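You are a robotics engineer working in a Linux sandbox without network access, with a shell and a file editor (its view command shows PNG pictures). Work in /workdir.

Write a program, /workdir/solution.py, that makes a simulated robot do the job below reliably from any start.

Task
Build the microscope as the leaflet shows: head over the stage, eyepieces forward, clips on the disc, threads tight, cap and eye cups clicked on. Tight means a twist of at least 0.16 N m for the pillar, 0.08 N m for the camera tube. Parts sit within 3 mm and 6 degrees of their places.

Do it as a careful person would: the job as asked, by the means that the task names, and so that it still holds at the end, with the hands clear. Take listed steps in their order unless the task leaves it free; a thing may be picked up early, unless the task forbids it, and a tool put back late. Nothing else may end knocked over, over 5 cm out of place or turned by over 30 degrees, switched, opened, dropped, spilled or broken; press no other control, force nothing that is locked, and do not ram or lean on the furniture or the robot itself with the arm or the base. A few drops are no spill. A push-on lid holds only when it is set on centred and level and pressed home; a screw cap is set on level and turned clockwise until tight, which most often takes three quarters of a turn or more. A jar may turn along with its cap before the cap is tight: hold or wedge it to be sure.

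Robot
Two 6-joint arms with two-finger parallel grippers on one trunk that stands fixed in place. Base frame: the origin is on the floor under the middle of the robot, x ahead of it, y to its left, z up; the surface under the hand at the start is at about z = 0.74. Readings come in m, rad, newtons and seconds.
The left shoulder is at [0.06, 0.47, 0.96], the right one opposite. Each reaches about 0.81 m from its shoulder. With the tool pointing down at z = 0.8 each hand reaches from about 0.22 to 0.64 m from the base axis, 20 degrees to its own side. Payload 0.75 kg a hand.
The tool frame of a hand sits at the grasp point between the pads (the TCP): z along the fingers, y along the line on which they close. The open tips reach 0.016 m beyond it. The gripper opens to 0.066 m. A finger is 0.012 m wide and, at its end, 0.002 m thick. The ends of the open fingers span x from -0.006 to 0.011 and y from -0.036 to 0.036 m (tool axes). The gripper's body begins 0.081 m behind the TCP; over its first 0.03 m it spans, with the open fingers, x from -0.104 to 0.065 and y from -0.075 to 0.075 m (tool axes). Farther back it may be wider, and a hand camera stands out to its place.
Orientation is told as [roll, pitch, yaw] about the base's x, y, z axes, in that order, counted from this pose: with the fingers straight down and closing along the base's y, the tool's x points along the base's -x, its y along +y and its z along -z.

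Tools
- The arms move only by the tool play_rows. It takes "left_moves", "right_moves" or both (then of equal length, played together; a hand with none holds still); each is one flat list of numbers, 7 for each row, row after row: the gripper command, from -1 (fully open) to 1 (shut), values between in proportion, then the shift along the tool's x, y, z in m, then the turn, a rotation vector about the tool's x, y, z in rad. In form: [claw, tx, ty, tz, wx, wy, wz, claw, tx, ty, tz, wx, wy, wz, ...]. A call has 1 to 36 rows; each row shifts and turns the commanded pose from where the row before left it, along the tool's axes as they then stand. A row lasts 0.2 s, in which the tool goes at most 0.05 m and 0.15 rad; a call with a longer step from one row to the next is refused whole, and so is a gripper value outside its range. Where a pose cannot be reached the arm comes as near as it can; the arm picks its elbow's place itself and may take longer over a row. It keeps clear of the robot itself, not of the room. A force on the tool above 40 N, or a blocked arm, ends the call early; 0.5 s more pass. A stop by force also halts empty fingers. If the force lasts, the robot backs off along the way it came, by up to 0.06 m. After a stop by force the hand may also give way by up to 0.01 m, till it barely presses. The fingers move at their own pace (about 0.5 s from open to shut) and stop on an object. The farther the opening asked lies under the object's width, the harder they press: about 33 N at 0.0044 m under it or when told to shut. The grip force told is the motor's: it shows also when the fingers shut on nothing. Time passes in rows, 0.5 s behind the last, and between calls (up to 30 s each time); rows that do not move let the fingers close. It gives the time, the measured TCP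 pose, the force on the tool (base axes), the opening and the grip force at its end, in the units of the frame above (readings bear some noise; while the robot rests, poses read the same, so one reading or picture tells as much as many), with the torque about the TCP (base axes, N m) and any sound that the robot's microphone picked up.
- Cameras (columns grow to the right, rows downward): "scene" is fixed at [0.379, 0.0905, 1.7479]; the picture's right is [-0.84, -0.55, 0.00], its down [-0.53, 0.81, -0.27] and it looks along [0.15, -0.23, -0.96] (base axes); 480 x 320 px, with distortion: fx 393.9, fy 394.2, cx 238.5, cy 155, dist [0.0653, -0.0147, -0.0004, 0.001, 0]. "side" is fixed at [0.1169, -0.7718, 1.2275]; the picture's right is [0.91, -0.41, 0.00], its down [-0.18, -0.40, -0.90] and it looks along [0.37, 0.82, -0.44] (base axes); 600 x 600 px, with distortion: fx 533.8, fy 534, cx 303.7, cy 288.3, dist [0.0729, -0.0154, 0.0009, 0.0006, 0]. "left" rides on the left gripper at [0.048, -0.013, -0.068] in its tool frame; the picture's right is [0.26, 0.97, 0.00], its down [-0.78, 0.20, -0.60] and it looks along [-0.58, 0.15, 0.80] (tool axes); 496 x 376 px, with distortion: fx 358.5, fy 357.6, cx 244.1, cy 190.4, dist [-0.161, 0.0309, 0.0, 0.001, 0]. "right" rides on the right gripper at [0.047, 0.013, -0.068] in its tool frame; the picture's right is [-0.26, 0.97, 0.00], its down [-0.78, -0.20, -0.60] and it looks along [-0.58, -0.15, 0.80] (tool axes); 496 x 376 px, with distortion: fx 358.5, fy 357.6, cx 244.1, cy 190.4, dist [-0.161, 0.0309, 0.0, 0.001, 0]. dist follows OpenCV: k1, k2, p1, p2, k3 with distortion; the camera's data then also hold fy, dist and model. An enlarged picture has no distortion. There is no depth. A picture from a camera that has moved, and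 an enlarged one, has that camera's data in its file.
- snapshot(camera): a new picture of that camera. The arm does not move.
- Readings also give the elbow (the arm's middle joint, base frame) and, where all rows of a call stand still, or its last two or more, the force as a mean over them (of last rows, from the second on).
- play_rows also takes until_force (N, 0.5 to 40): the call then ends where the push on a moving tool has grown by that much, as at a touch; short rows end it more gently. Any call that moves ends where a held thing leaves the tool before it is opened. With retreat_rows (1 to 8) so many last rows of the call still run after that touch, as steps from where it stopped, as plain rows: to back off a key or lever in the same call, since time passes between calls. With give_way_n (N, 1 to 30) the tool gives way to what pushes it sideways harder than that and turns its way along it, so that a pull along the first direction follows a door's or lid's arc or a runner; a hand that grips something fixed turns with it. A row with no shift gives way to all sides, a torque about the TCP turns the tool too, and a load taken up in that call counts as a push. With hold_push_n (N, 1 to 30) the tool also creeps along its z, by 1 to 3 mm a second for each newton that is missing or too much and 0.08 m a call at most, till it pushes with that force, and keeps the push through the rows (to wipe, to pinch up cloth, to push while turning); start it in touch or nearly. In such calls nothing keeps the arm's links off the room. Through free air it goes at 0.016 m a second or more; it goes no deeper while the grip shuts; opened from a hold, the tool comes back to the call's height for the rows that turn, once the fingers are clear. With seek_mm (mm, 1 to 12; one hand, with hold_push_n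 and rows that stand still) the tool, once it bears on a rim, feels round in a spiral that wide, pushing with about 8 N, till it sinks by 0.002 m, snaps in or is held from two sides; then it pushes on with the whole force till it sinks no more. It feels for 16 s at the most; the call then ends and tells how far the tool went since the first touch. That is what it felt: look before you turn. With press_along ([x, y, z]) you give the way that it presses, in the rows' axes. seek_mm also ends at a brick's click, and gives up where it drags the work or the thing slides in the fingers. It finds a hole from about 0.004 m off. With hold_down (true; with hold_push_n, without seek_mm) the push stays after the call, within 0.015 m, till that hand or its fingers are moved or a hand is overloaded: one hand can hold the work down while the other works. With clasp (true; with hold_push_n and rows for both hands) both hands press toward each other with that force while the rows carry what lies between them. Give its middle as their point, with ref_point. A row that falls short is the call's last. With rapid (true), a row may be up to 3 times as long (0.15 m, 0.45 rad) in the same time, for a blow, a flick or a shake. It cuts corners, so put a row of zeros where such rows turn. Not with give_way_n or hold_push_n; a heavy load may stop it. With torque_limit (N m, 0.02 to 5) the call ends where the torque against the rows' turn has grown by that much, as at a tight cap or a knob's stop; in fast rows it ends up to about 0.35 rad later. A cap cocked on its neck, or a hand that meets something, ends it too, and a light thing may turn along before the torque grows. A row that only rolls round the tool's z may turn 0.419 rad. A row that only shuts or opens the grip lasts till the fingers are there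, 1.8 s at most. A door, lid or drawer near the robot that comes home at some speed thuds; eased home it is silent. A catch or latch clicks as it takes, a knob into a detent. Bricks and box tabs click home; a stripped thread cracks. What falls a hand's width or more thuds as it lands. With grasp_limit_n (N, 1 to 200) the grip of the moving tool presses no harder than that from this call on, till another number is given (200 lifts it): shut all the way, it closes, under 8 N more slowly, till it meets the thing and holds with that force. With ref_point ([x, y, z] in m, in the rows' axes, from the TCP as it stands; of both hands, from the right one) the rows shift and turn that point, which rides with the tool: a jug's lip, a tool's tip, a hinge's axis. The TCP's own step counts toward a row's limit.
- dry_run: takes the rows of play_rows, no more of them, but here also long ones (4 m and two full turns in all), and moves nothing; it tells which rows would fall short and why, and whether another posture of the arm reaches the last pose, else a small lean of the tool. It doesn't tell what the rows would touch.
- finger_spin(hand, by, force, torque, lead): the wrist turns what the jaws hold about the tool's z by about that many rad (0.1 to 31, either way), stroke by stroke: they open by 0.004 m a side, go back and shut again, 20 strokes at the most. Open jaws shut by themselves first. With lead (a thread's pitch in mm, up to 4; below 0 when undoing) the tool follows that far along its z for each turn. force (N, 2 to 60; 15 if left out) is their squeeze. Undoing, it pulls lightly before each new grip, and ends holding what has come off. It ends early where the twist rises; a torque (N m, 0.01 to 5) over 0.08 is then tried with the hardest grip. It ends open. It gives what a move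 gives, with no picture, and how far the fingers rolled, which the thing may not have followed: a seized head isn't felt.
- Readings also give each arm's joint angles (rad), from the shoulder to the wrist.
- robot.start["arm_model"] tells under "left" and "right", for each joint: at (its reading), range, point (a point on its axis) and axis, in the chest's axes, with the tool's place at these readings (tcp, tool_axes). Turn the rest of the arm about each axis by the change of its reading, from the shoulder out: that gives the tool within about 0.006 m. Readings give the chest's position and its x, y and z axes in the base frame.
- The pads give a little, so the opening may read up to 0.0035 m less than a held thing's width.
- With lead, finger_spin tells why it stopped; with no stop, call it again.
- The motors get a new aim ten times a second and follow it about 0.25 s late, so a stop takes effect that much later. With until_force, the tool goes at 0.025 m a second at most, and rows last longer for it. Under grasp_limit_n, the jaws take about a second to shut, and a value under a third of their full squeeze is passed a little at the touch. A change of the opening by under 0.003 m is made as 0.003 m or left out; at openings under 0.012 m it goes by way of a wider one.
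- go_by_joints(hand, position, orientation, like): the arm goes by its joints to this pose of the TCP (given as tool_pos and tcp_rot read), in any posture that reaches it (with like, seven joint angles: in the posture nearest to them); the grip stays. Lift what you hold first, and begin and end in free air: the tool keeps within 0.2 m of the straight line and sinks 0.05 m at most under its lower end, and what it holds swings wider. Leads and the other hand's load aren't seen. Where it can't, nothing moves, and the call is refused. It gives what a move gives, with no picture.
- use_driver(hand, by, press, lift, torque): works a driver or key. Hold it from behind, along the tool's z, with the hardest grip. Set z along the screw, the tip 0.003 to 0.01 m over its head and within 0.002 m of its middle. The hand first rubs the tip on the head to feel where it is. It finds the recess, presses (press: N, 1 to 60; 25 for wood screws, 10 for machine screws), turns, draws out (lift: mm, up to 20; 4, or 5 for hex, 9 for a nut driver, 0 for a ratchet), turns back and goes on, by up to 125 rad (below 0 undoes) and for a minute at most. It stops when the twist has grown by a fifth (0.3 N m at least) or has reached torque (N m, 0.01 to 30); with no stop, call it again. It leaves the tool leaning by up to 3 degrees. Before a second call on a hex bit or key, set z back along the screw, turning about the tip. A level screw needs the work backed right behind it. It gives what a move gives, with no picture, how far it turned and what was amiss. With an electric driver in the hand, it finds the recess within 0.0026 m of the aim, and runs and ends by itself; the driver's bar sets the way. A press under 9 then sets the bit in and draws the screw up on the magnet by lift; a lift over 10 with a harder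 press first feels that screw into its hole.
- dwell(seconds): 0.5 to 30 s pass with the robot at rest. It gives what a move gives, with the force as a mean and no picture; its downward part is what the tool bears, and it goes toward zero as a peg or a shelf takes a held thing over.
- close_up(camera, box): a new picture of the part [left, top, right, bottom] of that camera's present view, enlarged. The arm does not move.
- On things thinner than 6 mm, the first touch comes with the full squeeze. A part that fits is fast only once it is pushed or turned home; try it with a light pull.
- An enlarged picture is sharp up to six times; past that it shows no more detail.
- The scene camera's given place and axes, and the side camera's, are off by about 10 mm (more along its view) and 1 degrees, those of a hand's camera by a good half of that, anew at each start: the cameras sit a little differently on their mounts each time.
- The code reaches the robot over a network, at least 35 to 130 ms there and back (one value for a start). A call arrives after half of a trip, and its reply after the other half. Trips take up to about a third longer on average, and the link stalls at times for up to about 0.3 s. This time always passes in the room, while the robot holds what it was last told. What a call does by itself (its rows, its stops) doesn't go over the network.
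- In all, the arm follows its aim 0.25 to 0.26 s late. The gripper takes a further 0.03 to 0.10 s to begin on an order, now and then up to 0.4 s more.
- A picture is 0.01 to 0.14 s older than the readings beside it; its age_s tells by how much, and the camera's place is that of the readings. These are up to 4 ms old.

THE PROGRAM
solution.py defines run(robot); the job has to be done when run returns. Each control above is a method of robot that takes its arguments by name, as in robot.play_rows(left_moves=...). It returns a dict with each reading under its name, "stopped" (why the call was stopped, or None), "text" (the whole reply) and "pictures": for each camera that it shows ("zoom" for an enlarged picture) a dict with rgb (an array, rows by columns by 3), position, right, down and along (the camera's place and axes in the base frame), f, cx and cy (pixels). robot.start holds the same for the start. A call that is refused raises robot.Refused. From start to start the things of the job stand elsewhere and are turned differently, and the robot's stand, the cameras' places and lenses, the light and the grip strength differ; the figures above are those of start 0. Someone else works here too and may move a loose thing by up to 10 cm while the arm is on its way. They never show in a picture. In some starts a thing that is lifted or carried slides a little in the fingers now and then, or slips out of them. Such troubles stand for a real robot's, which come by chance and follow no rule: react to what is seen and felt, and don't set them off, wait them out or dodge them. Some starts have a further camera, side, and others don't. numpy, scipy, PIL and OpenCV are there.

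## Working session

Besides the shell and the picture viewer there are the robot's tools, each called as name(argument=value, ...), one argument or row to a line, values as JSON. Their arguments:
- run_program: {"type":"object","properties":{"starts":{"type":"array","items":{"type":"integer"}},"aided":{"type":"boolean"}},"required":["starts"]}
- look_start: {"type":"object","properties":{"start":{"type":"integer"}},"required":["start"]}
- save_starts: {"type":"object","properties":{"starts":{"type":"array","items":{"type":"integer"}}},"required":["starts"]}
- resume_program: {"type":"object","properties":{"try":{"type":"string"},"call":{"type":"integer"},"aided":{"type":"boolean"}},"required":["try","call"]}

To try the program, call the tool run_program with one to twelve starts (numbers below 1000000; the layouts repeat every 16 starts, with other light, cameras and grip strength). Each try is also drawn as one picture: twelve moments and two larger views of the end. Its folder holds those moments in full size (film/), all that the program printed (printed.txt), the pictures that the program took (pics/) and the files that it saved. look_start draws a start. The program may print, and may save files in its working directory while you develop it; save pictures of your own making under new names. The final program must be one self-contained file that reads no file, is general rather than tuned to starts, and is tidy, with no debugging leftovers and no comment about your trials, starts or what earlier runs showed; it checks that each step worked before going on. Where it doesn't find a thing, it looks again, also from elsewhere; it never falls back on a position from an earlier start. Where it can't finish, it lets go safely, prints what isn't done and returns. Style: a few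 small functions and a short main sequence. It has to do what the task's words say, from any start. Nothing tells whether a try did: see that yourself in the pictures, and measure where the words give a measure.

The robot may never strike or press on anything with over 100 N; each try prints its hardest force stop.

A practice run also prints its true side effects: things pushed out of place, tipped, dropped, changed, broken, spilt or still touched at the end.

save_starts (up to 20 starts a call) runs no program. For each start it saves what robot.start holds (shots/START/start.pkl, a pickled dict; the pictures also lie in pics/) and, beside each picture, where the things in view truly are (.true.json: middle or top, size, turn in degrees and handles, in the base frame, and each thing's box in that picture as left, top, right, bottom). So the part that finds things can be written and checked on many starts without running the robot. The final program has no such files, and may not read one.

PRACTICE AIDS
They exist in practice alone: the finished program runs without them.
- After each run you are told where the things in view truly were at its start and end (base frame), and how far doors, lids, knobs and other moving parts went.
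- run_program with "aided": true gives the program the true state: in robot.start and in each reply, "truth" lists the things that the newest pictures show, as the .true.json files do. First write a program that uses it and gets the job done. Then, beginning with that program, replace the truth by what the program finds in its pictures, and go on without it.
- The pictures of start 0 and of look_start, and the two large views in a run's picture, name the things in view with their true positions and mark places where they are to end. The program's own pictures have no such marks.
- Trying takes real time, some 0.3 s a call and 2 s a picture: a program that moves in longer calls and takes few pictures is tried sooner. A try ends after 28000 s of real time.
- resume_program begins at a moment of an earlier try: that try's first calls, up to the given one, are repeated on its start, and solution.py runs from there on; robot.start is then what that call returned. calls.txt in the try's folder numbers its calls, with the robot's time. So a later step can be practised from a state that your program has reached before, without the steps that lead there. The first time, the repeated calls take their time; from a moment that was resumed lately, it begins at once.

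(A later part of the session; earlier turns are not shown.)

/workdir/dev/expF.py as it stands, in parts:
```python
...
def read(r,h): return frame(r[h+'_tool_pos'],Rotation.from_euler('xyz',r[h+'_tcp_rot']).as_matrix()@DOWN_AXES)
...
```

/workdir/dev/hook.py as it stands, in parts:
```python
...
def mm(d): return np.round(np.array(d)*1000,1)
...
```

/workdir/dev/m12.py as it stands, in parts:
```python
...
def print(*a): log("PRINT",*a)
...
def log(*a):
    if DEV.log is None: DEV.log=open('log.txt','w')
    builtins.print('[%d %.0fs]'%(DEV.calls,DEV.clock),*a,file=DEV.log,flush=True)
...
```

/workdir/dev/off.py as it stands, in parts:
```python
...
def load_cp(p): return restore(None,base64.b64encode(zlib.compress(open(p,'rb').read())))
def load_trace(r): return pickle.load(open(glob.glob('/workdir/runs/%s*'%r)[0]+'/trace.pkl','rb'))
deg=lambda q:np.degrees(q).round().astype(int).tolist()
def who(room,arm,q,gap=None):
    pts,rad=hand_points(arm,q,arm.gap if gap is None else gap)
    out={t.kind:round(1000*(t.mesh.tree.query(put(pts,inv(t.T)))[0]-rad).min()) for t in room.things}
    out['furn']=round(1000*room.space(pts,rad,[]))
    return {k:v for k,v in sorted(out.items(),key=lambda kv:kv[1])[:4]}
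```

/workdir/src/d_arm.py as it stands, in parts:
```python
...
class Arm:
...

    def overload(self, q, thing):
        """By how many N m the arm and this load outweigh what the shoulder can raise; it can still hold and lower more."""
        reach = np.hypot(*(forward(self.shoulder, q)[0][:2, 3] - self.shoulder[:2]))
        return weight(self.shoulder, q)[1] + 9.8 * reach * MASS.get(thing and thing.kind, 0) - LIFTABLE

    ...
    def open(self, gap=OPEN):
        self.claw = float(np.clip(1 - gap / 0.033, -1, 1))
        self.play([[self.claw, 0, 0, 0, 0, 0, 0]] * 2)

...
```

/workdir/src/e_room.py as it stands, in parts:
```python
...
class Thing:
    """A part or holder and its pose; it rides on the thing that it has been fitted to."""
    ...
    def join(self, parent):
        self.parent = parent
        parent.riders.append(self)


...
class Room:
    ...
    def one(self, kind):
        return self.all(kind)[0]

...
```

```bash
cd /workdir; cat src/i_build.py src/j_main.py; cat dev/m12.py; cat dev/mk.sh; ls dev
```

```text
# ---------------------------------------------------------------- the steps of the leaflet

class Step:
    """A part's seat on its target (mm), how deep it goes in, the push that it may take and what holds it there."""

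    def __init__(self, name, kind, target, seat, depth, force, swings=False, clicks=False, thread=0):
        self.name, self.kind, self.target, self.seat = name, kind, target, frame(seat[:3, 3] / 1000, seat[:3, :3])
        self.depth, self.force, self.swings, self.clicks, self.thread = depth / 1000, force, swings, clicks, thread / 1000
        self.spread = [0.003, 0.003, 0.002] + ([0.004, 0.004, 0.01] if target.kind in ("base", "pillar") else [0.02, 0.02, 0.03])
        self.thing, self.done = None, False

    def place(self):
        return self.target.T @ self.seat


def leaflet(room):
    base, pillar, arm, head, tube = map(room.one, ("base", "pillar", "arm", "head", "tube"))
    yield Step("stage disc", "disc", base, at(-28, 0, 22), 3, 3)
    for name, side in (("left", 1), ("right", -1)):
        yield Step(name + " stage clip", "clip", base, at(-28, 54 * side, 23, (0, 0, -90 * side)), 8, 5)
    yield Step("pillar", "pillar", base, at(71.8, 0, 27), 12, 5, thread=5)
    yield Step("stop collar", "collar", pillar, at(z=85), 86, 6)
    yield Step("focus arm", "arm", pillar, at(z=99), 72, 11, swings=True)
    yield Step("pillar cap", "cap", pillar, at(z=171), 7, 5, clicks=True)
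    yield Step("head", "head", arm, at(-100, 0, -28), 46, 10, swings=True)
    yield Step("camera tube", "tube", head, at(15.8, 0, 90.5), 9, 4, thread=4)
    yield Step("camera", "camera", tube, at(z=27), 18, 8)
    for name, side in (("left", 1), ("right", -1)):
        yield Step(name + " eyepiece", "eyepiece", head, ocular(side) @ at(z=-19), 19, 8)
    for name, eyepiece in zip(("left", "right"), [thing for thing in head.riders if thing.kind == "eyepiece"]):
        yield Step(name + " eye cup", "cup", eyepiece, at(z=35), 8, 5, clicks=True)


def find_target(room, arm, step, view):
    if locate(room, arm, step.target, view, step.spread, 0.008) < 0.3:
        raise Trouble(f"the {step.target.kind} is not where it was")


def fetch(room, step):
    """Takes a part for this step, by way of a spot on the table where need be; gives the arm and the seat as it is to be entered."""
    thing = step.thing
    poses = spins(step.place(), GRIPS[thing.kind].headings is None)
    if step.swings:
        poses = [step.place() @ yawed((0, 0, 0), a) for a in np.radians(range(-48, 49, 8))]
    goal = Station(room, thing, poses, step.depth + 0.028, [step.target], swing=step.place() if step.swings else None)
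    for _ in range(4):
        way, station = plan(room, thing, goal)
        room.park(room.other(way.arm))
        if station is goal and thing.kind == "head":
            find_target(room, way.arm, step, go_and_look(room, way.arm, step.target))
        pick(room, way.arm, thing, way.grasp)
        if station is goal:
            return way.arm, inv(step.target.T) @ goal.rate(way)[1]
        set_down(room, way.arm, station.rate(way)[1])
    raise Trouble(f"no hand can bring the {thing.kind} to its place")


def enter(room, arm, step, seat):
    """Brings the held part in line with its seat, by sight, and lowers it till it is held up."""
    target, top = step.target, step.depth
    goal = lambda rise: target.T @ seat @ frame(rise * UP) @ inv(arm.hold)
    if step.kind != "head":
        room.travel(arm, best_sight(room, arm, goal(top + 0.01), target, put(top * UP, target.T @ seat)), 0.02)
        view = arm.look()
        check_hold(room, arm, view, hold_spread(arm))
        find_target(room, arm, step, view)
    axis = (target.T @ seat)[:3, 2]
    height = lambda: (arm.pose() - goal(0))[:3, 3] @ axis
    come_down(room, arm, goal(top), -axis, 0.015)
    for tries in range(5):
        arm.feed(goal(top), arm.hold[:3, 3], 0.007)
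        if step.kind == "cup":
            arm.shut(40)
        view = arm.look()
        if check_hold(room, arm, view, hold_spread(arm)) < 0.3:
            raise Trouble(f"the {step.kind} is not in the hand")
        locate(room, arm, target, view, np.minimum(step.spread, [0.001] * 3 + [0.003] * 2 + [0.005]), 0.002)
        miss, heard = arm.feed(goal(top), arm.hold[:3, 3]), arm.sounds
        if np.linalg.norm(np.cross(miss, axis)) < 0.0012 + 0.0002 * tries:
            arm.drive(-axis, height() - step.thread + 0.001 - 0.002 * step.clicks, step.force, goal(0), 6)
            if arm.sounds > heard or height() - step.thread < 0.002 + 0.002 * step.clicks + 0.04 * step.depth:
                if step.clicks and arm.sounds == heard:
                    arm.drive(-axis, height() + 0.004, 25)
                step.done = arm.sounds > heard
                return
            arm.line(shifted(arm.pose(), (top - height()) * axis), pace=0.005)
        arm.run_up(goal(top), -axis, 0.015)
    raise Trouble(f"the {step.kind} does not go in")


def swing(arm, final):
    """Turns the held part about its seat."""
    T = arm.pose() @ arm.hold
    turn = twist(np.eye(4), inv(T) @ final) * [1, 1, 0, 1, 1, 1]
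    arm.line(*[moved(T, turn * share) @ inv(arm.hold) for share in np.linspace(0, 1, 8)[1:]])


def offset(room, arm, step):
    """Looks at the part on its target; gives its shift and turn from the seat."""
    thing, view = step.thing, arm.look()
    locate(room, arm, step.target, view, np.minimum(step.spread, 0.002 + 0.01 * (np.arange(6) > 2)), 0.004)
    turn = 1e-4 if GRIPS[thing.kind].headings is None else 0.1
    left = np.clip((inv(step.place()) @ thing.T)[2, 3], 0, step.depth)
    thing.T = step.place() @ frame(left * UP)
    guesses = [step.place() @ frame(rise * UP) for rise in np.linspace(0, step.depth, 4)]
    if locate(room, arm, thing, view, [0.0015, 0.0015, 0.003, 0.03, 0.03, turn], 0.004, guesses) < 0.3:
        raise Trouble(f"the {step.kind} is not on its seat")
    return twist(np.eye(4), inv(step.place()) @ thing.T)


def press(room, step):
    """Pushes a part home with the shut fingertips."""
    thing, options = step.thing, []
    top, gap = thing.mesh.v[:, 2].max() * UP, 0.026 if thing.kind == "cup" else 0.002
    tilts = np.radians((0, 5) if thing.kind == "cup" else range(0, 60, 10))
    for arm, tilt, heading, roll in itertools.product(room.arms, tilts, ANY_WAY, (0, np.pi)):
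        touch = tool(top, heading, tilt, roll) @ frame([-0.005 * np.cos(roll) * (tilt > 0.1), 0, -0.016])
        postures = [arm.joints(thing.T @ frame(rise * UP) @ touch) for rise in (-0.008, 0.03)]
        if max(map(strain, postures)) < 5:
            options.append((max(map(strain, postures)) + (tilt + 0.63 * np.cos(roll)) ** 2 + tilt ** 2, arm, touch, postures))
    for _, arm, touch, postures in sorted(options, key=lambda option: option[0]):
        if min(room.clearance(arm, q, gap, [thing, step.target]) for q in postures) > 0.006:
            break
    else:
        raise Trouble(f"no hand can press the {thing.kind}")
    room.park(room.other(arm))
    arm.open(gap)
    room.travel(arm, postures[1], 0.02)
    locate(room, arm, thing, arm.look(), [0.003] * 3 + [0.01, 0.01, 1e-4], 0.008)
    axis = thing.T[:3, 2]
    arm.run_up(thing.T @ touch, -axis, 0.012)
    arm.feed(thing.T @ touch, 0.016 * UP, 0.001)
    arm.drive(-axis, 0.025, 30)
    arm.line(shifted(arm.pose(), 0.03 * axis), pace=0.008)
    arm.open()
    arm.line(arm.pose() @ frame(-0.02 * UP))
    return arm


def stroke(room, thing, arms):
    """The hand, the grasp and the clockwise run of headings with which an upright part is best turned."""
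    grip, options = TWISTS[thing.kind], []
    for arm, point, tilt, roll in itertools.product(arms, grip.points, grip.tilts, (0, np.pi)):
        grasp, run = tool(point, 0, tilt, roll) @ frame(-0.008 * UP), []
        for a in np.arctan2(*(thing.T[:3, 3] - arm.shoulder)[1::-1]) + np.radians(range(120, -121, -8)):
            postures = [arm.joints(yawed(thing.T[:3, 3], a) @ grasp @ frame(-back * UP)) for back in (0, 0.06)]
            if max(map(strain, postures)) > 4 or min(room.clearance(arm, q, grip.opening, spared=[thing, thing.parent], alone=len(arms) > 1)
                                                     for q in postures) < 0.004:
                run = []
                continue
            run = (run[-8:] if run and abs(postures[0] - run[-1][1]).max() < 0.45 else []) + [(a, postures[0])]
            options.append((len(run) + 2 * tilt - max(strain(q) for _, q in run), arm, grasp, [a for a, _ in run]))
    if not options or len(max(options, key=lambda option: option[0])[3]) < 4:
        raise Trouble(f"no hand can turn the {thing.kind}")
    return max(options, key=lambda option: option[0])[1:]


def reach_round(room, arm, thing, grasp, heading):
    mark = thing if thing.kind == "head" else thing.parent
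    spread = [0.004, 0.004, 0.002] + ([0.02, 0.02, 0.06] if mark.kind == "head" else [0.004, 0.004, 0.02])
    reach_for(room, arm, thing, inv(thing.T) @ yawed(thing.T[:3, 3], heading) @ grasp, TWISTS[thing.kind], mark, spread)


def screw(room, step, arms):
    """Turns a part down its thread, stroke by stroke, till the twist has risen and the fingers slip on it."""
    thing, grip = step.thing, TWISTS[step.kind]
    arm, grasp, run = stroke(room, thing, arms)
    hand, middle = lambda a: yawed(thing.T[:3, 3], a) @ grasp, len(run) // 2
    log('screw',arm.name,np.degrees(run[::len(run)-1]),np.degrees(np.arccos(-grasp[2,2])),grasp[2,0]>0)
    if len(arms) > 1:
        room.park(room.other(arm))
    reach_round(room, arm, thing, grasp, run[middle])
    twists, tight = [], 0
    while tight < 2 and len(twists) * (run[0] - run[-1]) < 10 * np.pi:
        arm.line(*map(hand, run[middle::-1]), pace=0.03)
        close_on(arm, thing, grip)
        arm.line(*map(hand, run[1:]), pace=0.03)
        twists.append((arm.torque + np.cross((arm.pose() - thing.T)[:3, 3], arm.force))[2])
        tight = tight + 1 if len(twists) > 4 and twists[-1] > np.median(twists) + 0.09 else 0
        log('stroke',len(twists),'%.2f'%twists[-1],tw(twist(arm.pose(),hand(run[-1])))[:3],arm.force,mm(arm.gap))
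        arm.open(grip.opening)
        arm.line(*map(hand, run[:middle - 1:-1]), pace=0.03)
        locate(room, arm, step.target, arm.look(), np.minimum(step.spread, 0.003) * [1, 1, 0.3, 1, 1, 15], 0.006)
    let_go(arm)
    thing.T = step.place()
    if tight < 2:
        raise Trouble(f"the {step.kind} did not get tight")
    return arm


def screw_on_head(room, step):
    """Screws with the nearer hand while the other one keeps the head from turning along."""
    head = step.target
    turner, holder = sorted(room.arms, key=lambda arm: np.linalg.norm(head.T[:3, 3] - arm.shoulder))
    room.park(turner)
    _, grasp, run = stroke(room, head, [holder])
    log('holder',holder.name,np.degrees(run[::len(run)-1]),np.degrees(np.arccos(-grasp[2,2])),grasp[2,0]>0)
    reach_round(room, holder, head, grasp, np.median(run))
    close_on(holder, head, TWISTS["head"])
    room.park(screw(room, step, [turner]))
    let_go(holder)
    return holder


def over_stage(room):
    """The head's proper pose."""
    return room.one("base").T @ frame((-0.0282, 0, 0.098))


def straighten(room, slack):
    """Turns the head and the focus arm till the head stands over the stage with its eyepieces forward."""
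    base, bracket, head = map(room.one, ("base", "arm", "head"))
    arm, grasp, run = stroke(room, head, room.arms)
    for tries in range(6):
        view = go_and_look(room, arm, head, base)
        for thing, spread in ((base, [0.004, 0.004, 0.002, 0.004, 0.004, 0.02]), (head, [0.003, 0.006, 0.002, 0.02, 0.02, 0.1])):
            if locate(room, arm, thing, view, spread) < 0.4:
                raise Trouble(f"the {thing.kind} is not where it was")
        miss = twist(np.eye(4), inv(over_stage(room)) @ head.T)
        bracket.T = frame(bracket.T[:3, 3], base.T[:3, :3] @ rot(-miss[1] / 0.1 * UP))
        log('ASKEW',tw(miss),arm.name,np.degrees(run[::len(run)-1]),np.degrees(np.arccos(-grasp[2,2])),grasp[2,0]>0); show(room,'base','arm','head')
        if abs(miss[1]) < slack * (0.0008 + 0.0002 * tries) and abs(miss[5]) < slack * (0.018 + 0.004 * tries):
            return
        turn = np.clip(-miss[5], run[-1] - run[0], run[0] - run[-1])
        reach_round(room, arm, head, grasp, np.median(run) - turn / 2)
        close_on(arm, head, TWISTS["head"])
        hold = inv(arm.pose()) @ shifted(head.T, arm.pose()[:3, 1] * ((arm.pose() - head.T)[:3, 3] @ arm.pose()[:3, 1]))
        goal = frame(head.T[:3, 3] - miss[1] * base.T[:3, 1], rot(turn * UP) @ head.T[:3, :3]) @ inv(hold)
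        aim = goal
        for _ in range(6):
            arm.line(aim, pace=0.004); log(' left',tw(twist(arm.pose(),goal)),arm.force)
            lag = (goal - arm.pose())[:3, 3] @ base.T[:3, 1]
            if abs(lag) < 0.0004:
                break
            aim = shifted(aim, 0.8 * lag * base.T[:3, 1])
        head.move_to(arm.pose() @ hold)
        let_go(arm)
    raise Trouble("the head does not stay over the stage")


# ---------------------------------------------------------------- the whole job

def put_aside(room, arm):
    """Leaves what the hand holds standing on the table."""
    thing, way = arm.held, Way(arm, 0, inv(arm.hold))
    stations = [Station(room, thing, spins(T, GRIPS[thing.kind].headings is None), 0.03, [thing])
                for T in itertools.islice(spots(room, thing), 40)]
    _, T = min((station.rate(way) for station in stations), key=lambda rated: rated[0], default=(0, None))
    if T is None:
        raise Trouble(f"there is no room to put the {thing.kind} down")
    set_down(room, arm, T)


def hands_clear(room):
    """Empties both hands and takes them out of the way."""
    for arm in sorted(room.arms, key=lambda arm: arm.held is not None):
        if arm.held is None and arm.gap < OPEN - 0.002 and room.clearance(arm, arm.q) < 0.015:
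            let_go(arm)
    for arm in sorted(room.arms, key=lambda arm: -arm.reading[2, 3]):
        if arm.held is not None:
            put_aside(room, arm)
        room.park(arm)


def fit_part(room, step):
    """Fetches the part, leaves it on its seat and checks that it sits there."""
    arm, seat = fetch(room, step)
    enter(room, arm, step, seat)
    if step.swings:
        swing(arm, over_stage(room) if step.kind == "head" else step.place())
    let_go(arm)
    miss = offset(room, arm, step)
    step.thing.join(step.target)


def secure(room, step):
    """Tightens the part's thread, or presses it till it clicks."""
    if step.kind == "pillar":
        screw(room, step, room.arms)
    elif step.kind == "tube":
        screw_on_head(room, step)
    elif step.clicks and not step.done:
        offset(room, press(room, step), step)
    if step.name in ("head", "camera tube", "right eyepiece", "right eye cup"):
        straighten(room, 1 + (step.kind != "cup"))
    step.done = True


def carry_out(room, step):
    """Does one step of the leaflet, beginning anew whenever something goes amiss."""
    for _ in range(5):
        try:
            hands_clear(room)
            if step.thing is None or step.thing.parent is None:
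                review(room)
                step.thing = step.thing or next(thing for thing in room.all(step.kind) if thing.parent is None)
                fit_part(room, step)
            return secure(room, step)
        except Trouble as trouble:
            print(f"{step.name}: {trouble}")
    raise Trouble(f"the {step.name} could not be fitted")
def review(room):
    v=overview(room); tr=truth(room); cv2.imwrite('o%04d.png'%DEV.calls,v.rgb[:,:,::-1])
    pickle.dump(dict(T=v.T,f=v.f,c=v.centre,truth=tr,things=[(t.kind,t.T,t.parent is not None) for t in room.things]),open('o%04d.pkl'%DEV.calls,'wb'))
    for thing in room.things:
        if thing.parent is None and thing.kind not in('foot','cradle'):
            c=[(true_pose(t)[1],t) for t in tr if NAME[t['name']]==thing.kind]
            c=[x for x in c if not any(o is not thing and o.kind==thing.kind and np.linalg.norm((o.T-x[0])[:3,3])<.02 for o in room.things)]
            if not c: log('NOT SEEN',thing.kind); continue
            T,t=min(c,key=lambda x:np.linalg.norm((x[0]-thing.T)[:3,3]))
            if np.linalg.norm((T-thing.T)[:3,3])>.008:
                log('MOVED',thing.kind,mm(thing.T[:3,3]),'->',mm(T[:3,3]),'dyaw',tw(twist(thing.T,T))[5],'tilt',t['tilt']); thing.move_to(T)
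                if t['tilt']>20: raise RuntimeError('toppled '+thing.kind)
def print(*a): log("PRINT",*a)
import builtins
def log(*a):
    if DEV.log is None: DEV.log=open('log.txt','w')
    builtins.print('[%d %.0fs]'%(DEV.calls,DEV.clock),*a,file=DEV.log,flush=True)
_offset=offset
def offset(room,arm,step):
    m=_offset(room,arm,step); log('OFFSET',step.kind,tw(m)); show(room,step.kind,step.target.kind); return m
def main(robot):
    room=begin(robot)
    for step in leaflet(room):
        if sum(t.kind==step.kind for t in step.target.riders)<1+step.name.startswith('right') and not(step.kind=='cup' and step.target.riders):
            log('==== STEP',step.name); carry_out(room,step); checkpoint(room,step.name.replace(' ','_'))
    hands_clear(room); log('FINISHED'); show(room,*NAME.values())
#!/bin/bash
# mk.sh main.py [checkpoint.pkl]
cd /workdir; cat src/*.py dev/hook.py dev/util.py > solution.py
if [ -n "$2" ]; then python - "$2" >> solution.py <<'P'
import sys,base64,zlib,pickle
b=open(sys.argv[1],'rb').read(); print('BLOB=%r'%base64.b64encode(zlib.compress(b))); print('call',pickle.loads(b)['calls'],file=sys.stderr)
P
else echo 'BLOB=None' >> solution.py; fi
cat dev/$1 >> solution.py; python -m py_compile solution.py
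ba.py
ba1.py
ba2.py
ba3.py
cover.py
draw.py
ed.py
err.pkl
err1.py
err2.py
ev.sh
expB.py
expC.py
expD.py
expE.py
expF.py
fing.py
fric.py
geo.py
hook.py
kin.py
lg.sh
lib.py
m1.py
m10.py
m11.py
m12.py
m2.py
m3.py
m4.py
m5.py
m6.py
m7.py
m8.py
m9.py
mg.py
mh.py
mk.sh
mont.py
off.py
params.json
plot.py
sets.pkl
sets2.pkl
t.py
tr.py
truth.py
util.py
vis.py
```

```bash
cd /workdir; cat dev/hook.py dev/util.py dev/off.py dev/ev.sh dev/lg.sh dev/cover.py dev/ed.py dev/mont.py; ls runs/049_start23 | head -30
```

```text
# ---- dev hooks
import re,pickle,time,base64,zlib
np.set_printoptions(precision=2,suppress=True,linewidth=200)
NAME={'microscope base':'base','stage disc':'disc','stage clip':'clip','stop collar':'collar','focus arm':'arm','microscope head':'head','eyepiece':'eyepiece','microscope camera':'camera','pillar':'pillar','pillar cap':'cap','eye cup':'cup','camera tube':'tube','eyepiece rest':'rest'}
def true_pose(t):
    k=NAME[t['name']]; yaw=np.radians(t['yaw']+(0 if k=='clip' else 90)); R=rot([0,0,yaw])
    off={'clip':-0.0155,'arm':0.056,'head':0.0114}.get(k,0)
    p=np.array(t['centre'])+R@[off,0,0]; p[2]=t['foot_top_z'][0]
    return k,frame(p,R)
def true_things(truth):
    B=[true_pose(t) for t in truth if t['name'] in NAME]
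    for k,T in list(B):
        if k in('camera','pillar'): U=T.copy(); U[2,3]=0.74; B.append(({'camera':'cradle','pillar':'foot'}[k],U))
    return [Thing(k,T) for k,T in B]
class DEV: calls=0; n=0; fits=[]; log=None; clock=0; truth=None
def log(*a):
    if DEV.log is None: DEV.log=open('log.txt','w')
    print('[%d %.0fs]'%(DEV.calls,DEV.clock),*a,file=DEV.log,flush=True)
def mm(d): return np.round(np.array(d)*1000,1)
def tw(d): return np.round(np.array(d)*[1e3,1e3,1e3,57.3,57.3,57.3],1)
class Spy:
    Refused=None
    def __init__(s,r): s.r=r; s.start=r.start; s.Refused=r.Refused
    def __getattr__(s,k):
        f=getattr(s.r,k)
        def g(**kw):
            r=f(**kw); DEV.calls+=1; DEV.clock=r.get('clock',DEV.clock)
            if r.get('truth'): DEV.truth=r['truth']
            if r['stopped']: log('STOPPED',k,r['stopped'])
            for l in r['text'].split('\n'):
                if not re.match(r'(clock|(left|right)_[a-z_ ]+|chest [a-z]+):|.*joints allow|stops so far|stopped in',l) and k in('play_rows','dwell','finger_spin'): log('TEXT',l[:200])
            return r
        return g
def draw(view,scene,others=(),k=1,gam=0.6):
    im=cv2.resize((255*(view.rgb[:,:,::-1]/255.)**gam).astype(np.uint8),None,fx=k,fy=k,interpolation=cv2.INTER_CUBIC)
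    for i,(m,T) in enumerate(scene):
        P=outline(view,m,T,[*scene,*others],500)[0]
        for u,v in (view.pixels(put(P,T))+0.5)*k-0.5:
            u,v=int(round(u)),int(round(v)); im[v:v+k,u:u+k]=[(0,0,255),(0,255,0),(255,0,255),(255,255,0)][i%4]
    return im
def kind_of(m): return next((k for k,v in SHAPES.items() if v is m),'fingers')
_fit=fit
def fit(view,mesh,T,prior,spread,others=(),reaches=(8,6,4,3,2,2,1.5,1.5)):
    U,q=_fit(view,mesh,T,prior,spread,others,reaches)
    if not hasattr(view,'id') or view.owner!=id(view): view.id=DEV.n; DEV.n+=1; view.owner=id(view); view.fits={}; view.call=DEV.calls; DEV.fits.append(view)
    k=kind_of(mesh); view.fits[k]=(mesh,U,q,others,prior,spread)
    return U,q
_search=search
def search(view,mesh,starts,spread,others,span):
    old=getattr(view,'best',{}).get(kind_of(mesh)); T,q=_search(view,mesh,starts,spread,others,span)
    new=(mesh,T,q,others,starts[0],spread); view.best=getattr(view,'best',{})
    view.fits[kind_of(mesh)]=view.best[kind_of(mesh)]=new if old is None or q>old[2]+.08 else old
    return T,q
def dump():
    out=[]
    for v in DEV.fits:
        im=draw(v,[f[:2] for f in v.fits.values()],list(v.fits.values())[0][3])
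        cv2.putText(im,'%d c%d '%(v.id,v.call)+' '.join('%s %.2f'%(k,f[2]) for k,f in v.fits.items()),(3,12),0,0.45,(0,255,255),1)
        cv2.imwrite('v%03d.jpg'%v.id,im,[1,92])
        out.append(dict(id=v.id,call=v.call,rgb=cv2.imencode('.png',v.rgb)[1],T=v.T,f=v.f,c=v.centre,fits={k:(f[1],f[2],[(kind_of(m),T,m.v if kind_of(m)=='fingers' else None) for m,T in f[3]],f[4],f[5]) for k,f in v.fits.items()}))
    pickle.dump(out,open('views.pkl','wb'))
def checkpoint(room,name):
    idx=lambda t:None if t is None else room.things.index(t)
    st=dict(calls=DEV.calls,edges=(room.right_edge,room.left_edge),things=[(t.kind,t.T,idx(t.parent),{k:v for k,v in t.__dict__.items() if k not in('kind','T','mesh','parent','riders')}) for t in room.things],
        arms=[({k:v for k,v in a.__dict__.items() if k not in('robot','held','reply','last_view')},idx(a.held)) for a in room.arms])
    pickle.dump(st,open('cp_%s.pkl'%name,'wb')); log('CHECKPOINT',name,'call',DEV.calls)
def restore(robot,blob):
    st=pickle.loads(zlib.decompress(base64.b64decode(blob))); room=Room.__new__(Room); room.robot=robot; DEV.calls=st['calls']; room.right_edge,room.left_edge=st['edges']
    room.things=[Thing(k,T) for k,T,p,d in st['things']]
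    for t,(k,T,p,d) in zip(room.things,st['things']):
        t.__dict__.update(d)
        if p is not None: t.join(room.things[p])
    room.arms=[]
    for d,h in st['arms']:
        a=Arm.__new__(Arm); a.__dict__.update(d); a.robot=robot; a.reply=dict(clock=0,stopped=None); a.last_view=View(dict(right=[1,0,0],down=[0,1,0],along=[0,0,1],position=[0,0,0],f=310,cx=247.5,cy=187,rgb=np.zeros((375,496,3),np.uint8))); a.held=None if h is None else room.things[h]; room.arms.append(a)
    return room
def truth(room):
    "fresh truth from the scene and side cameras"
    out={}
    for c in('scene','side'):
        if c in CAMS:
            for t in room.robot.snapshot(camera=c).get('truth',[]):
                if t['name'] in NAME: out.setdefault(next((k for k in out if k[0]==NAME[t['name']] and np.linalg.norm(np.subtract(k[1],t['centre']))<.004),(NAME[t['name']],tuple(t['centre']))),t)
    return list(out.values())
CAMS=('scene','side')
def run(robot):
    robot=Spy(robot)
    try: main(robot)
    except Exception as e:
        import traceback; log('CRASH',traceback.format_exc()); print('CRASH',repr(e))
    finally: dump()
_plan=plan
def way_text(way,*Ts):
    g=way.grasp; qs=[way.arm.joints(T@g) for T in Ts]
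    return '%s%d%s h%d '%(way.arm.name[0].upper(),round(np.degrees(np.arccos(-g[2,2]))),'^' if g[2,0]>.01 else '',np.degrees(np.arctan2(g[1,2],g[0,2])) if g[2,2]>-.999 else 999)+' '.join(str(np.degrees(q).round().astype(int)) for q in qs)
def plan(room,thing,goal):
    t=time.process_time(); way,st=_plan(room,thing,goal)
    log('plan',thing.kind,'direct' if st is goal else 'SPOT',way_text(way,thing.T,st.rate(way)[1]),'cost %.1f cpu %.1f'%(st.rate(way)[0],time.process_time()-t))
    return way,st
_locate=locate
def locate(room,arm,thing,view,*a):
    T=thing.T.copy(); q=_locate(room,arm,thing,view,*a); log(' locate',thing.kind,'v%d q%.2f'%(view.id,q),tw(twist(T,thing.T)),'at',mm(thing.T[:3,3])); return q
_ch=check_hold
def check_hold(room,arm,view,spread):
    T=arm.pose()@arm.hold; q=_ch(room,arm,view,spread); log(' hold',arm.held.kind,'v%d q%.2f'%(view.id,q),tw(twist(T,arm.pose()@arm.hold)),'gap',mm(arm.gap)); return q
_feed=Arm.feed
def feed(s,goal,*a,**k):
    c=DEV.calls; r=_feed(s,goal,*a,**k); log(' feed',DEV.calls-c,'miss',mm(r),tw(twist(s.pose(),goal))[3:],'F',s.force); return r
Arm.feed=feed
_drive=Arm.drive
def drive(s,direction,depth,force,*a,**k):
    c=DEV.calls; T=s.pose(); h=s.sounds; r=_drive(s,direction,depth,force,*a,**k); log(' drive',DEV.calls-c,'of',mm(depth),force,'N got',mm(r),tw(twist(T,s.pose())),'F',s.force,'CLICK'*(s.sounds>h)); return r
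Arm.drive=drive
def show(room,*kinds):
    for t in truth(room):
        if NAME[t['name']] in kinds:
            k,T=true_pose(t); log('  TRUE',k,mm(T[:3,3]),'yaw',(t['yaw']+90),'tilt',t['tilt'],'z',t['foot_top_z'])
def peek(room,p,tag,half=60):
    if 'side' not in CAMS: return
    s=room.side; d=np.array(p)-s['position']; z=d@s['along']; u=s['cx']+s['f']*(d@s['right'])/z; v=s['cy']+s['f']*(d@s['down'])/z
    im=room.robot.close_up(camera='side',box=[int(a) for a in(u-half,v-half,u+half,v+half)])['pictures']['zoom']['rgb']
    cv2.imwrite('p%04d_%s.jpg'%(DEV.calls,tag),im[:,:,::-1])
def begin(robot,both=True):
    global CAMS
    if BLOB: room=restore(robot,BLOB); room.side=robot.snapshot(camera='side')['pictures']['side']; return room
    CAMS=[c for c in CAMS if c in robot.start['pictures']]
    room=Room(robot); room.side=robot.start['pictures'].get('side')
    for a in room.arms: a.jump(room.home(a))
    room.things=true_things(truth(room)); log([t.kind for t in room.things])
    if not room.all('rest'):
        e=sorted(room.all('eyepiece')+room.all('clip'),key=lambda t:t.T[1,3]); d=(e[-1].T-e[0].T)[:3,3]; T=yawed((*e[0].T[:2,3],.74),np.arctan2(-d[0],d[1]))@frame((0,.079,0)); room.things.append(Thing('rest',T))
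    room.left_edge=max(.18,room.one('head').T[1,3]+.055); room.right_edge=min(t.T[1,3] for t in room.things)
    for a in room.arms[::-1]:
        calibrate(room,a); log('errors',np.degrees(a.errors[:9]),mm(a.errors[9:12]),tw(a.errors[12:]))
        if a.name=='left': room.park(a)
    checkpoint(room,'cal'); return room
def M(x=0,y=0,z=0,yaw=0): return yawed(np.array([x,y,z])/1000,np.radians(yaw))
_ru=Arm.run_up
def run_up(s,goal,direction,distance,*a):
    r=_ru(s,goal,direction,distance,*a); log(' run_up off',mm(s.pose()[:3,3]-(goal[:3,3]-distance*s.course[0])),'F',s.force); return r
Arm.run_up=run_up
_route=route
def route(*a):
    t=time.process_time(); r=_route(*a); t=time.process_time()-t
    if t>4: log(' route',r and len(r),'cpu %.1f'%t)
    return r
TRACE=[]
_play=Arm.play
def play(s,rows,**o):
    r=_play(s,rows,**o); TRACE.append((DEV.calls,DEV.clock,s.name,len(rows),inverse(s.shoulder,s.aim,s.q),s.q,s.pose(),s.force,s.torque,s.gap,s.held and s.held.kind)); return r
Arm.play=play
_dump=dump
def dump(): _dump(); pickle.dump(TRACE,open('trace.pkl','wb'))
exec(open('/workdir/dev/cover.py').read().split("if __name__")[0])
def log(*a): pass
def load_cp(p): return restore(None,base64.b64encode(zlib.compress(open(p,'rb').read())))
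def load_trace(r): return pickle.load(open(glob.glob('/workdir/runs/%s*'%r)[0]+'/trace.pkl','rb'))
deg=lambda q:np.degrees(q).round().astype(int).tolist()
def who(room,arm,q,gap=None):
    pts,rad=hand_points(arm,q,arm.gap if gap is None else gap)
    out={t.kind:round(1000*(t.mesh.tree.query(put(pts,inv(t.T)))[0]-rad).min()) for t in room.things}
    out['furn']=round(1000*room.space(pts,rad,[]))
    return {k:v for k,v in sorted(out.items(),key=lambda kv:kv[1])[:4]}
#!/bin/bash
# ev.sh run : key events of each start
for d in /workdir/runs/$1*; do echo "## $(basename $d)"; awk '/==== STEP/{s=$0; sub(/.*STEP /,"",s)} /PRINT|MOVED|NOT SEEN|STOPPED|TEXT|Error|Trouble:|Refused|FINISHED|route None/{l=$0; gsub(/  +/," ",l); gsub(/; the commanded.*/,"",l); gsub(/play_rows stopped in /,"",l); if(l!~/heard: snap|^ *(raise|except)/) print "  " substr(l,1,'${2:-120}') " <" s ">"}' $d/log.txt; done
#!/bin/bash
# lg.sh run [from-pattern] : condensed log
f=$(ls -d /workdir/runs/$1* | head -1)/log.txt
sed -n "/${2:-.}/,\$p" $f | grep -v "run_up off\|^ *File\|^    \|CHECKPOINT" | sed 's/  */ /g; s/\[ /[/g' | cut -c1-${3:-150}
exec(open('dev/lib.py').read())
import json
class Fake:
    def __init__(s,n): s.start=pickle.load(open('shots/%d/start.pkl'%n,'rb'))
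def M(x=0,y=0,z=0,yaw=0): return yawed(np.array([x,y,z])/1000,np.radians(yaw))
def setup(n):
    room=Room(Fake(n)); tr={}
    for f in glob.glob('shots/%d/pics/*.true.json'%n):
        j=json.load(open(f)); j=j if isinstance(j,list) else j.get('things',j.get('truth'))
        for t in j:
            if t['name'] in NAME: tr[(t['name'],tuple(t['centre']))]=t
    room.things=true_things(tr.values())
    for a in room.arms: a.q=room.home(a); a.reading=a.pose()
    return room
def steps(room):
    o=room.one; base=o('base'); L=[('disc',base,M(-28,0,22),.003),('clip',base,M(-28,54,23,-90),.008),('clip',base,M(-28,-54,23,90),.008),('pillar',base,M(71.8,0,27),.012),
      ('collar','pillar',M(0,0,85),.086),('arm','pillar',M(0,0,99),.072),('cap','pillar',M(0,0,171),.007),('head','arm',M(-100,0,-28),.046),('tube','head',M(15.8,0,90.5),.009),('camera','tube',M(0,0,24),.02)]
    for s in (1,-1):
        U=ocular(s).copy(); U[:3,3]/=1000; L.append(('eyepiece','head',U@M(0,0,-19),.019))
    L+=[('cup','eyepiece',M(0,0,35),.008)]*2
    return L
if __name__=='__main__':
  for n in map(int,sys.argv[1:]):
    room=setup(n); out=[]; t0=time.time()
    for kind,target,seat,depth in steps(room):
        c=[t for t in room.all(kind) if t.parent is None]
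        if not c: out.append(kind+':missing'); continue
        thing=c[0]
        if isinstance(target,str):
            target=[t for t in room.all(target) if not(kind=='cup' and t.riders)]
            if not target: continue
            target=target[0]
        goal=Station(room,thing,spins(target.T@seat,GRIPS[kind].headings is None),depth+.028,[target])
        if kind in('arm','head'): goal=Station(room,thing,[target.T@seat@M(yaw=a) for a in range(-48,49,8)],depth+.028,[target],swing=target.T@seat)
        txt=kind[:3]+':'
        try:
          for k in range(3):
            way,st=_plan(room,thing,goal); e=st.rate(way)[1]; qs=way.arm.joints(thing.T@way.grasp),way.arm.joints(e@way.grasp)
            txt+=way_text(way).split()[0]+('f' if abs(qs[0][3])>1.8 else '')+('F' if abs(qs[1][3])>1.8 else '')
            if st is goal: txt+='(%.1f)'%st.rate(way)[0]; break
            txt+='>'; thing.T=e
        except Trouble: txt+='NONE'
        out.append(txt)
        thing.move_to(target.T@seat); thing.join(target)
    print(n,' '.join(out),'%.0fs'%(time.time()-t0),flush=True)
def sub(p,a,b):
    s=open(p).read(); assert s.count(a)==1,(p,a,s.count(a)); open(p,'w').write(s.replace(a,b))
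def between(p,a,b,new):
    s=open(p).read(); i=s.index(a); j=s.index(b,i) if b else len(s); open(p,'w').write(s[:i]+new+s[j:])
import sys,cv2,numpy as np,glob,os
# usage: mont.py out cols width [r] files...
out=sys.argv[1]; cols=int(sys.argv[2]); w=int(sys.argv[3]); fs=sys.argv[4:]
rot=False; gam=1.0
while fs[0] in('r','g'):
    if fs[0]=='r': rot=True
    if fs[0]=='g': gam=0.55
    fs=fs[1:]
ims=[]
for f in fs:
    im=cv2.imread(f)
    if rot: im=im[::-1,::-1].copy()
    if gam!=1: im=(255*(im/255.)**gam).astype(np.uint8)
    im=cv2.resize(im,(w,int(w*im.shape[0]/im.shape[1])),interpolation=cv2.INTER_AREA if w<im.shape[1] else cv2.INTER_CUBIC)
    cv2.putText(im,os.path.basename(f)[:-4],(3,12),0,0.42,(0,255,255),1)
    ims.append(im)
h=max(i.shape[0] for i in ims)
ims=[np.pad(i,((0,h-i.shape[0]),(0,0),(0,0))) for i in ims]
while len(ims)%cols: ims.append(np.zeros_like(ims[0]))
cv2.imwrite('/workdir/pics/'+out+'.png',np.vstack([np.hstack(ims[i:i+cols]) for i in range(0,len(ims),cols)]))
calls.txt
cp_cal.pkl
cp_left_stage_clip.pkl
cp_right_stage_clip.pkl
cp_stage_disc.pkl
film
film.png
log.txt
o0051.pkl
o0051.png
o0115.pkl
o0115.png
o0173.pkl
o0173.png
o0228.pkl
o0228.png
pics
printed.txt
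solution.py
trace.pkl
v000.jpg
v001.jpg
v002.jpg
v003.jpg
v004.jpg
v005.jpg
v006.jpg
v007.jpg
v008.jpg
v009.jpg
```

View /workdir/start0/pics/000_side.png

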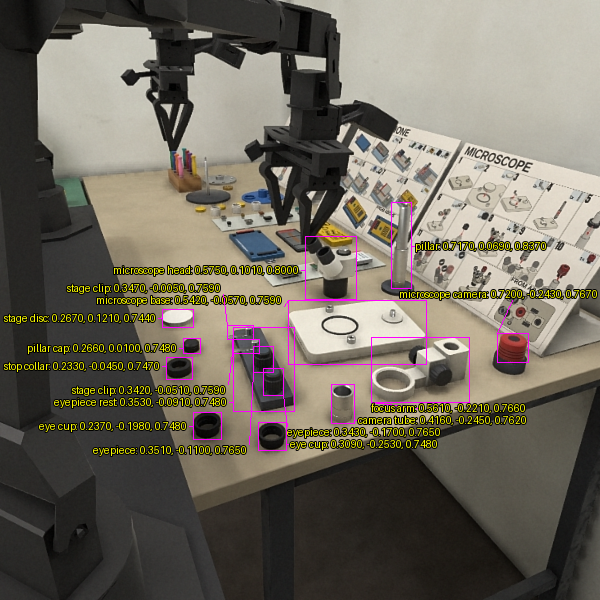

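```bash
cd /workdir; cat > dev/ev.sh <<'E'
#!/bin/bash
# ev.sh run : key events of each start
for d in /workdir/runs/$1*; do echo "## $(basename $d)"; awk '/==== STEP/{s=$0; sub(/.*STEP /,"",s)} /PRINT|MOVED|STOPPED|TEXT|CRASH|^[A-Za-z]*Error|FINISHED|FINAL/{l=$0; gsub(/  +/," ",l); gsub(/; the commanded.*/,"",l); gsub(/play_rows stopped in /,"",l); if(l!~/heard: snap|^ *(raise|except)|Traceback/) print "  " substr(l,1,'${2:-120}') " <" s ">"}' $d/log.txt | uniq -f2; done
E
for s in 23 25 31; do echo "#### $s"; bash dev/lg.sh 049_start$s "STEP pillar" 170 | head -16; done
```

```text
#### 23
[219 314s] ==== STEP pillar
[228 319s] NOT SEEN rest
[228 319s] plan pillar direct R80^ h0 [31 78 30 102 28 73] [53 54 75 -105 55 -48] cost 0.8 cpu 2.1
[231 330s] locate pillar v39 q0.68 [0.9 -0.4 -0.3 0. 0. -0. ] at [671.9 11.6 747.7]
[233 332s] locate pillar v40 q0.63 [-0.1 -0.3 0.5 -0. 0. 0. ] at [671.8 11.3 748.2]
[242 340s] feed 8 miss [0.2 -0.3 0.4] [0.7 -0.4 -0.1] F [-5.3 -4.1 3. ]
[245 344s] hold pillar v41 q0.47 [0.1 -0.5 -0.2 0.3 -0.2 -0. ] gap 21.2
[245 344s] route None cpu 5.5
[245 344s] route None cpu 5.4
[245 344s] route None cpu 5.2
[245 344s] PRINT pillar: no free way for the right arm
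[245 344s] route None cpu 4.7
[245 344s] route None cpu 4.9
[245 344s] PRINT pillar: no free way for the right arm
[245 344s] route None cpu 5.0
[245 344s] route None cpu 5.0
#### 25
[221 324s] ==== STEP pillar
[229 336s] NOT SEEN rest
[229 336s] plan pillar SPOT L70^ h0 [-23 77 26 -70 28 -102] [-38 45 92 -72 79 -45] cost 0.5 cpu 27.9
[232 371s] locate pillar v39 q0.45 [-0.7 1.9 -0.8 -0. -0. -0. ] at [728.3 85.9 747.2]
[234 373s] locate pillar v40 q0.50 [-0.1 -0.6 0.1 0. -0. 0. ] at [728.2 85.4 747.3]
[243 381s] feed 8 miss [-0.5 -0.6 0.2] [-0.2 0.1 -0.5] F [-6.1 2.6 2.5]
[246 385s] hold pillar v41 q0.51 [2.2 -0.4 0.9 -0.2 -0.7 -0. ] gap 21.3
[246 385s] route None cpu 4.5
[246 385s] route None cpu 4.5
[246 385s] PRINT pillar: no free way for the left arm
[246 385s] route None cpu 4.4
[246 385s] route None cpu 4.7
[246 385s] PRINT pillar: no free way for the left arm
[246 385s] route None cpu 4.5
[246 385s] route None cpu 4.5
[246 385s] PRINT pillar: no free way for the left arm
#### 31
[206 310s] ==== STEP pillar
[215 316s] NOT SEEN rest
[215 316s] plan pillar SPOT L70^ h0 [-24 79 27 -78 29 -92] [-26 47 95 -61 86 -33] cost 0.5 cpu 28.2
[218 352s] locate pillar v38 q0.65 [0.4 3.1 0.1 0. -0.1 -0. ] at [712.4 64.1 748.1]
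[220 354s] locate pillar v39 q0.68 [-0.1 0.1 0.2 0.1 -0.1 -0. ] at [712.2 64.2 748.2]
[229 363s] feed 8 miss [-0.9 -0.5 0.2] [-0.5 -0.4 -0.3] F [-6.1 2.6 1.1]
[232 367s] hold pillar v40 q0.57 [3. -3.1 1. -1.3 -1.2 -0. ] gap 21.3
[232 367s] route None cpu 4.2
[232 367s] route None cpu 4.2
[232 367s] PRINT pillar: no free way for the left arm
[232 367s] route None cpu 4.3
[232 367s] route None cpu 4.3
[232 367s] PRINT pillar: no free way for the left arm
[232 367s] route None cpu 4.1
[232 367s] route None cpu 4.3
[232 367s] PRINT pillar: no free way for the left arm
```

```bash
cd /workdir; cat dev/lib.py; cat > dev/t.py <<'E'
exec(open('dev/off.py').read())
for s in (23,25,31):
    room=load_cp('runs/049_start%d/cp_right_stage_clip.pkl'%s); tr=load_trace('049_start%d'%s)
    c,clk,name,n,cmd,q,T,F,M_,gap,held=tr[-1]
    arm=[a for a in room.arms if a.name==name][0]; arm.q=q; arm.gap=gap
    p=room.one('pillar'); arm.held=p; 
    tp=[t for t in tr if t[10]=='pillar'][0]
    prev=tr[tr.index(tp)-1] if False else None
    print(s,name,deg(q),mm(T[:3,3]),'overload',arm.overload(q,p),who(room,arm,q))
    for t in tr[-4:]: print('   ',t[0],deg(t[4]),deg(t[5]),mm(t[6][:3,3]),t[7],t[10])
E
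python dev/t.py
```

```text
import glob,sys
exec(''.join(open(f).read() for f in sorted(glob.glob('/workdir/src/*.py')))+open('/workdir/dev/hook.py').read())
23 right [31, 78, 28, 94, 27, 82] [665.3   1.4 900.4] overload 1.1198119730428537 {'pillar': 1, 'base': 36, 'camera': 43, 'head': 60}
    241 [31, 77, 30, 103, 28, 73] [31, 77, 30, 101, 28, 75] [664.7  -0.4 900.6] [-5.5 -4.5  1.9] None
    242 [31, 77, 29, 101, 27, 74] [31, 78, 29, 100, 28, 76] [665.5   1.5 899.9] [-5.3 -4.1  3. ] None
    243 [31, 77, 29, 101, 27, 74] [31, 78, 28, 100, 28, 76] [666.3   2.1 900.4] [-4.8 -3.8  2.4] None
    244 [31, 71, 29, 95, 27, 82] [31, 78, 28, 94, 27, 82] [665.3   1.4 900.4] [12.9  7.  -7.1] pillar
25 left [-23, 76, 26, -65, 29, -107] [720.   93.6 901. ] overload 1.0923136522542514 {'pillar': 1, 'head': 36, 'furn': 60, 'foot': 133}
    242 [-23, 75, 27, -71, 28, -101] [-23, 75, 28, -72, 27, -100] [720.1  95.1 902.7] [-5.9  3.1  2.2] None
    243 [-23, 76, 25, -70, 28, -102] [-23, 76, 27, -71, 27, -101] [721.6  94.6 901.2] [-6.1  2.6  2.5] None
    244 [-23, 76, 25, -70, 28, -102] [-23, 76, 26, -70, 28, -101] [721.6  93.5 901. ] [-2.1  1.5  1.8] None
    245 [-23, 69, 24, -64, 29, -108] [-23, 76, 26, -65, 29, -107] [720.   93.6 901. ] [ 7.3 -2.5 -8.3] pillar
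31 left [-24, 77, 29, -73, 29, -96] [703.6  75.2 872.1] overload 1.0305893906613761 {'pillar': 1, 'head': 12, 'furn': 40, 'foot': 114}
    228 [-24, 77, 28, -79, 29, -91] [-24, 77, 30, -79, 29, -91] [704.   75.1 872.9] [-5.5  1.9  1.2] None
    229 [-24, 78, 27, -77, 29, -92] [-24, 78, 28, -77, 29, -92] [706.1  73.8 872.1] [-6.1  2.6  1.1] None
    230 [-24, 78, 27, -77, 29, -92] [-24, 78, 28, -77, 28, -93] [706.   73.  871.9] [-4.5  1.8  2.7] None
    231 [-24, 71, 28, -72, 29, -98] [-24, 77, 29, -73, 29, -96] [703.6  75.2 872.1] [12.  -4.3 -6.3] pillar
```

```bash
cd /workdir; cat > dev/t.py <<'E'
exec(open('dev/off.py').read())
rows=[]
for d in sorted(glob.glob('runs/049_start*')):
    s=d.split('start')[1]; room=load_cp(d+'/cp_cal.pkl'); tr=pickle.load(open(d+'/trace.pkl','rb')); last={}
    out=[]
    for c,clk,name,n,cmd,q,T,F,M_,gap,held in tr:
        arm=[a for a in room.arms if a.name==name][0]
        if cmd is None: continue
        ov=arm.overload(q,held and Thing(held,np.eye(4))); 
        if name in last:
            dq=np.degrees(q[1]-last[name][0][1]); dc=np.degrees(cmd[1]-last[name][1][1])
            if dc<-1.5 and max(ov,last[name][2])>-0.1: out.append('c%d %s ov%.2f>%.2f dq%.1f lag%.1f'%(c,held,last[name][2],ov,dq,np.degrees(q[1]-cmd[1])))
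        last[name]=(q,cmd,ov)
    print(s,' | '.join(out[:9]))
E
python dev/t.py
```

```text
16 
17 c386 pillar ov0.96>-5.59 dq-39.5 lag-0.0
18 c261 pillar ov-1.02>0.80 dq-0.3 lag5.8 | c265 pillar ov0.80>-5.67 dq-41.9 lag2.2
19 c259 pillar ov-0.83>1.00 dq-0.8 lag6.4 | c263 pillar ov1.00>-0.02 dq-16.2 lag4.0 | c278 pillar ov0.72>0.72 dq0.0 lag3.4 | c280 pillar ov0.75>0.66 dq-1.3 lag2.8 | c283 pillar ov0.70>0.65 dq-0.8 lag2.7 | c301 pillar ov0.68>0.65 dq-0.4 lag2.7 | c303 pillar ov0.68>0.59 dq-1.1 lag2.2 | c306 pillar ov0.66>0.62 dq-0.7 lag2.6 | c307 pillar ov0.62>0.59 dq-0.4 lag3.7
20 c743 head ov-2.55>-0.08 dq-5.6 lag4.4 | c744 head ov-0.08>-0.15 dq-2.8 lag4.2 | c808 head ov0.72>0.73 dq-0.0 lag1.3
21 c255 pillar ov-1.29>0.43 dq-2.8 lag3.9 | c257 pillar ov0.43>-0.67 dq-9.7 lag0.4 | c772 head ov-2.38>-0.04 dq-6.7 lag4.0 | c773 head ov-0.04>-0.11 dq-2.8 lag4.0
22 c296 pillar ov-1.35>0.34 dq-3.6 lag3.7 | c299 pillar ov0.34>-0.11 dq-8.1 lag0.1 | c728 arm ov0.53>0.53 dq-0.1 lag0.6 | c948 head ov-2.88>0.01 dq-3.5 lag3.2 | c949 head ov0.01>-0.14 dq-5.0 lag2.8
23 c244 pillar ov-0.75>1.12 dq-0.7 lag7.0
24 c312 pillar ov-1.30>0.40 dq-3.7 lag3.7
25 c245 pillar ov-0.76>1.09 dq-0.3 lag6.7
26 c265 pillar ov-1.53>0.16 dq-3.8 lag3.6
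31 c231 pillar ov-0.78>1.03 dq-1.1 lag6.3
```

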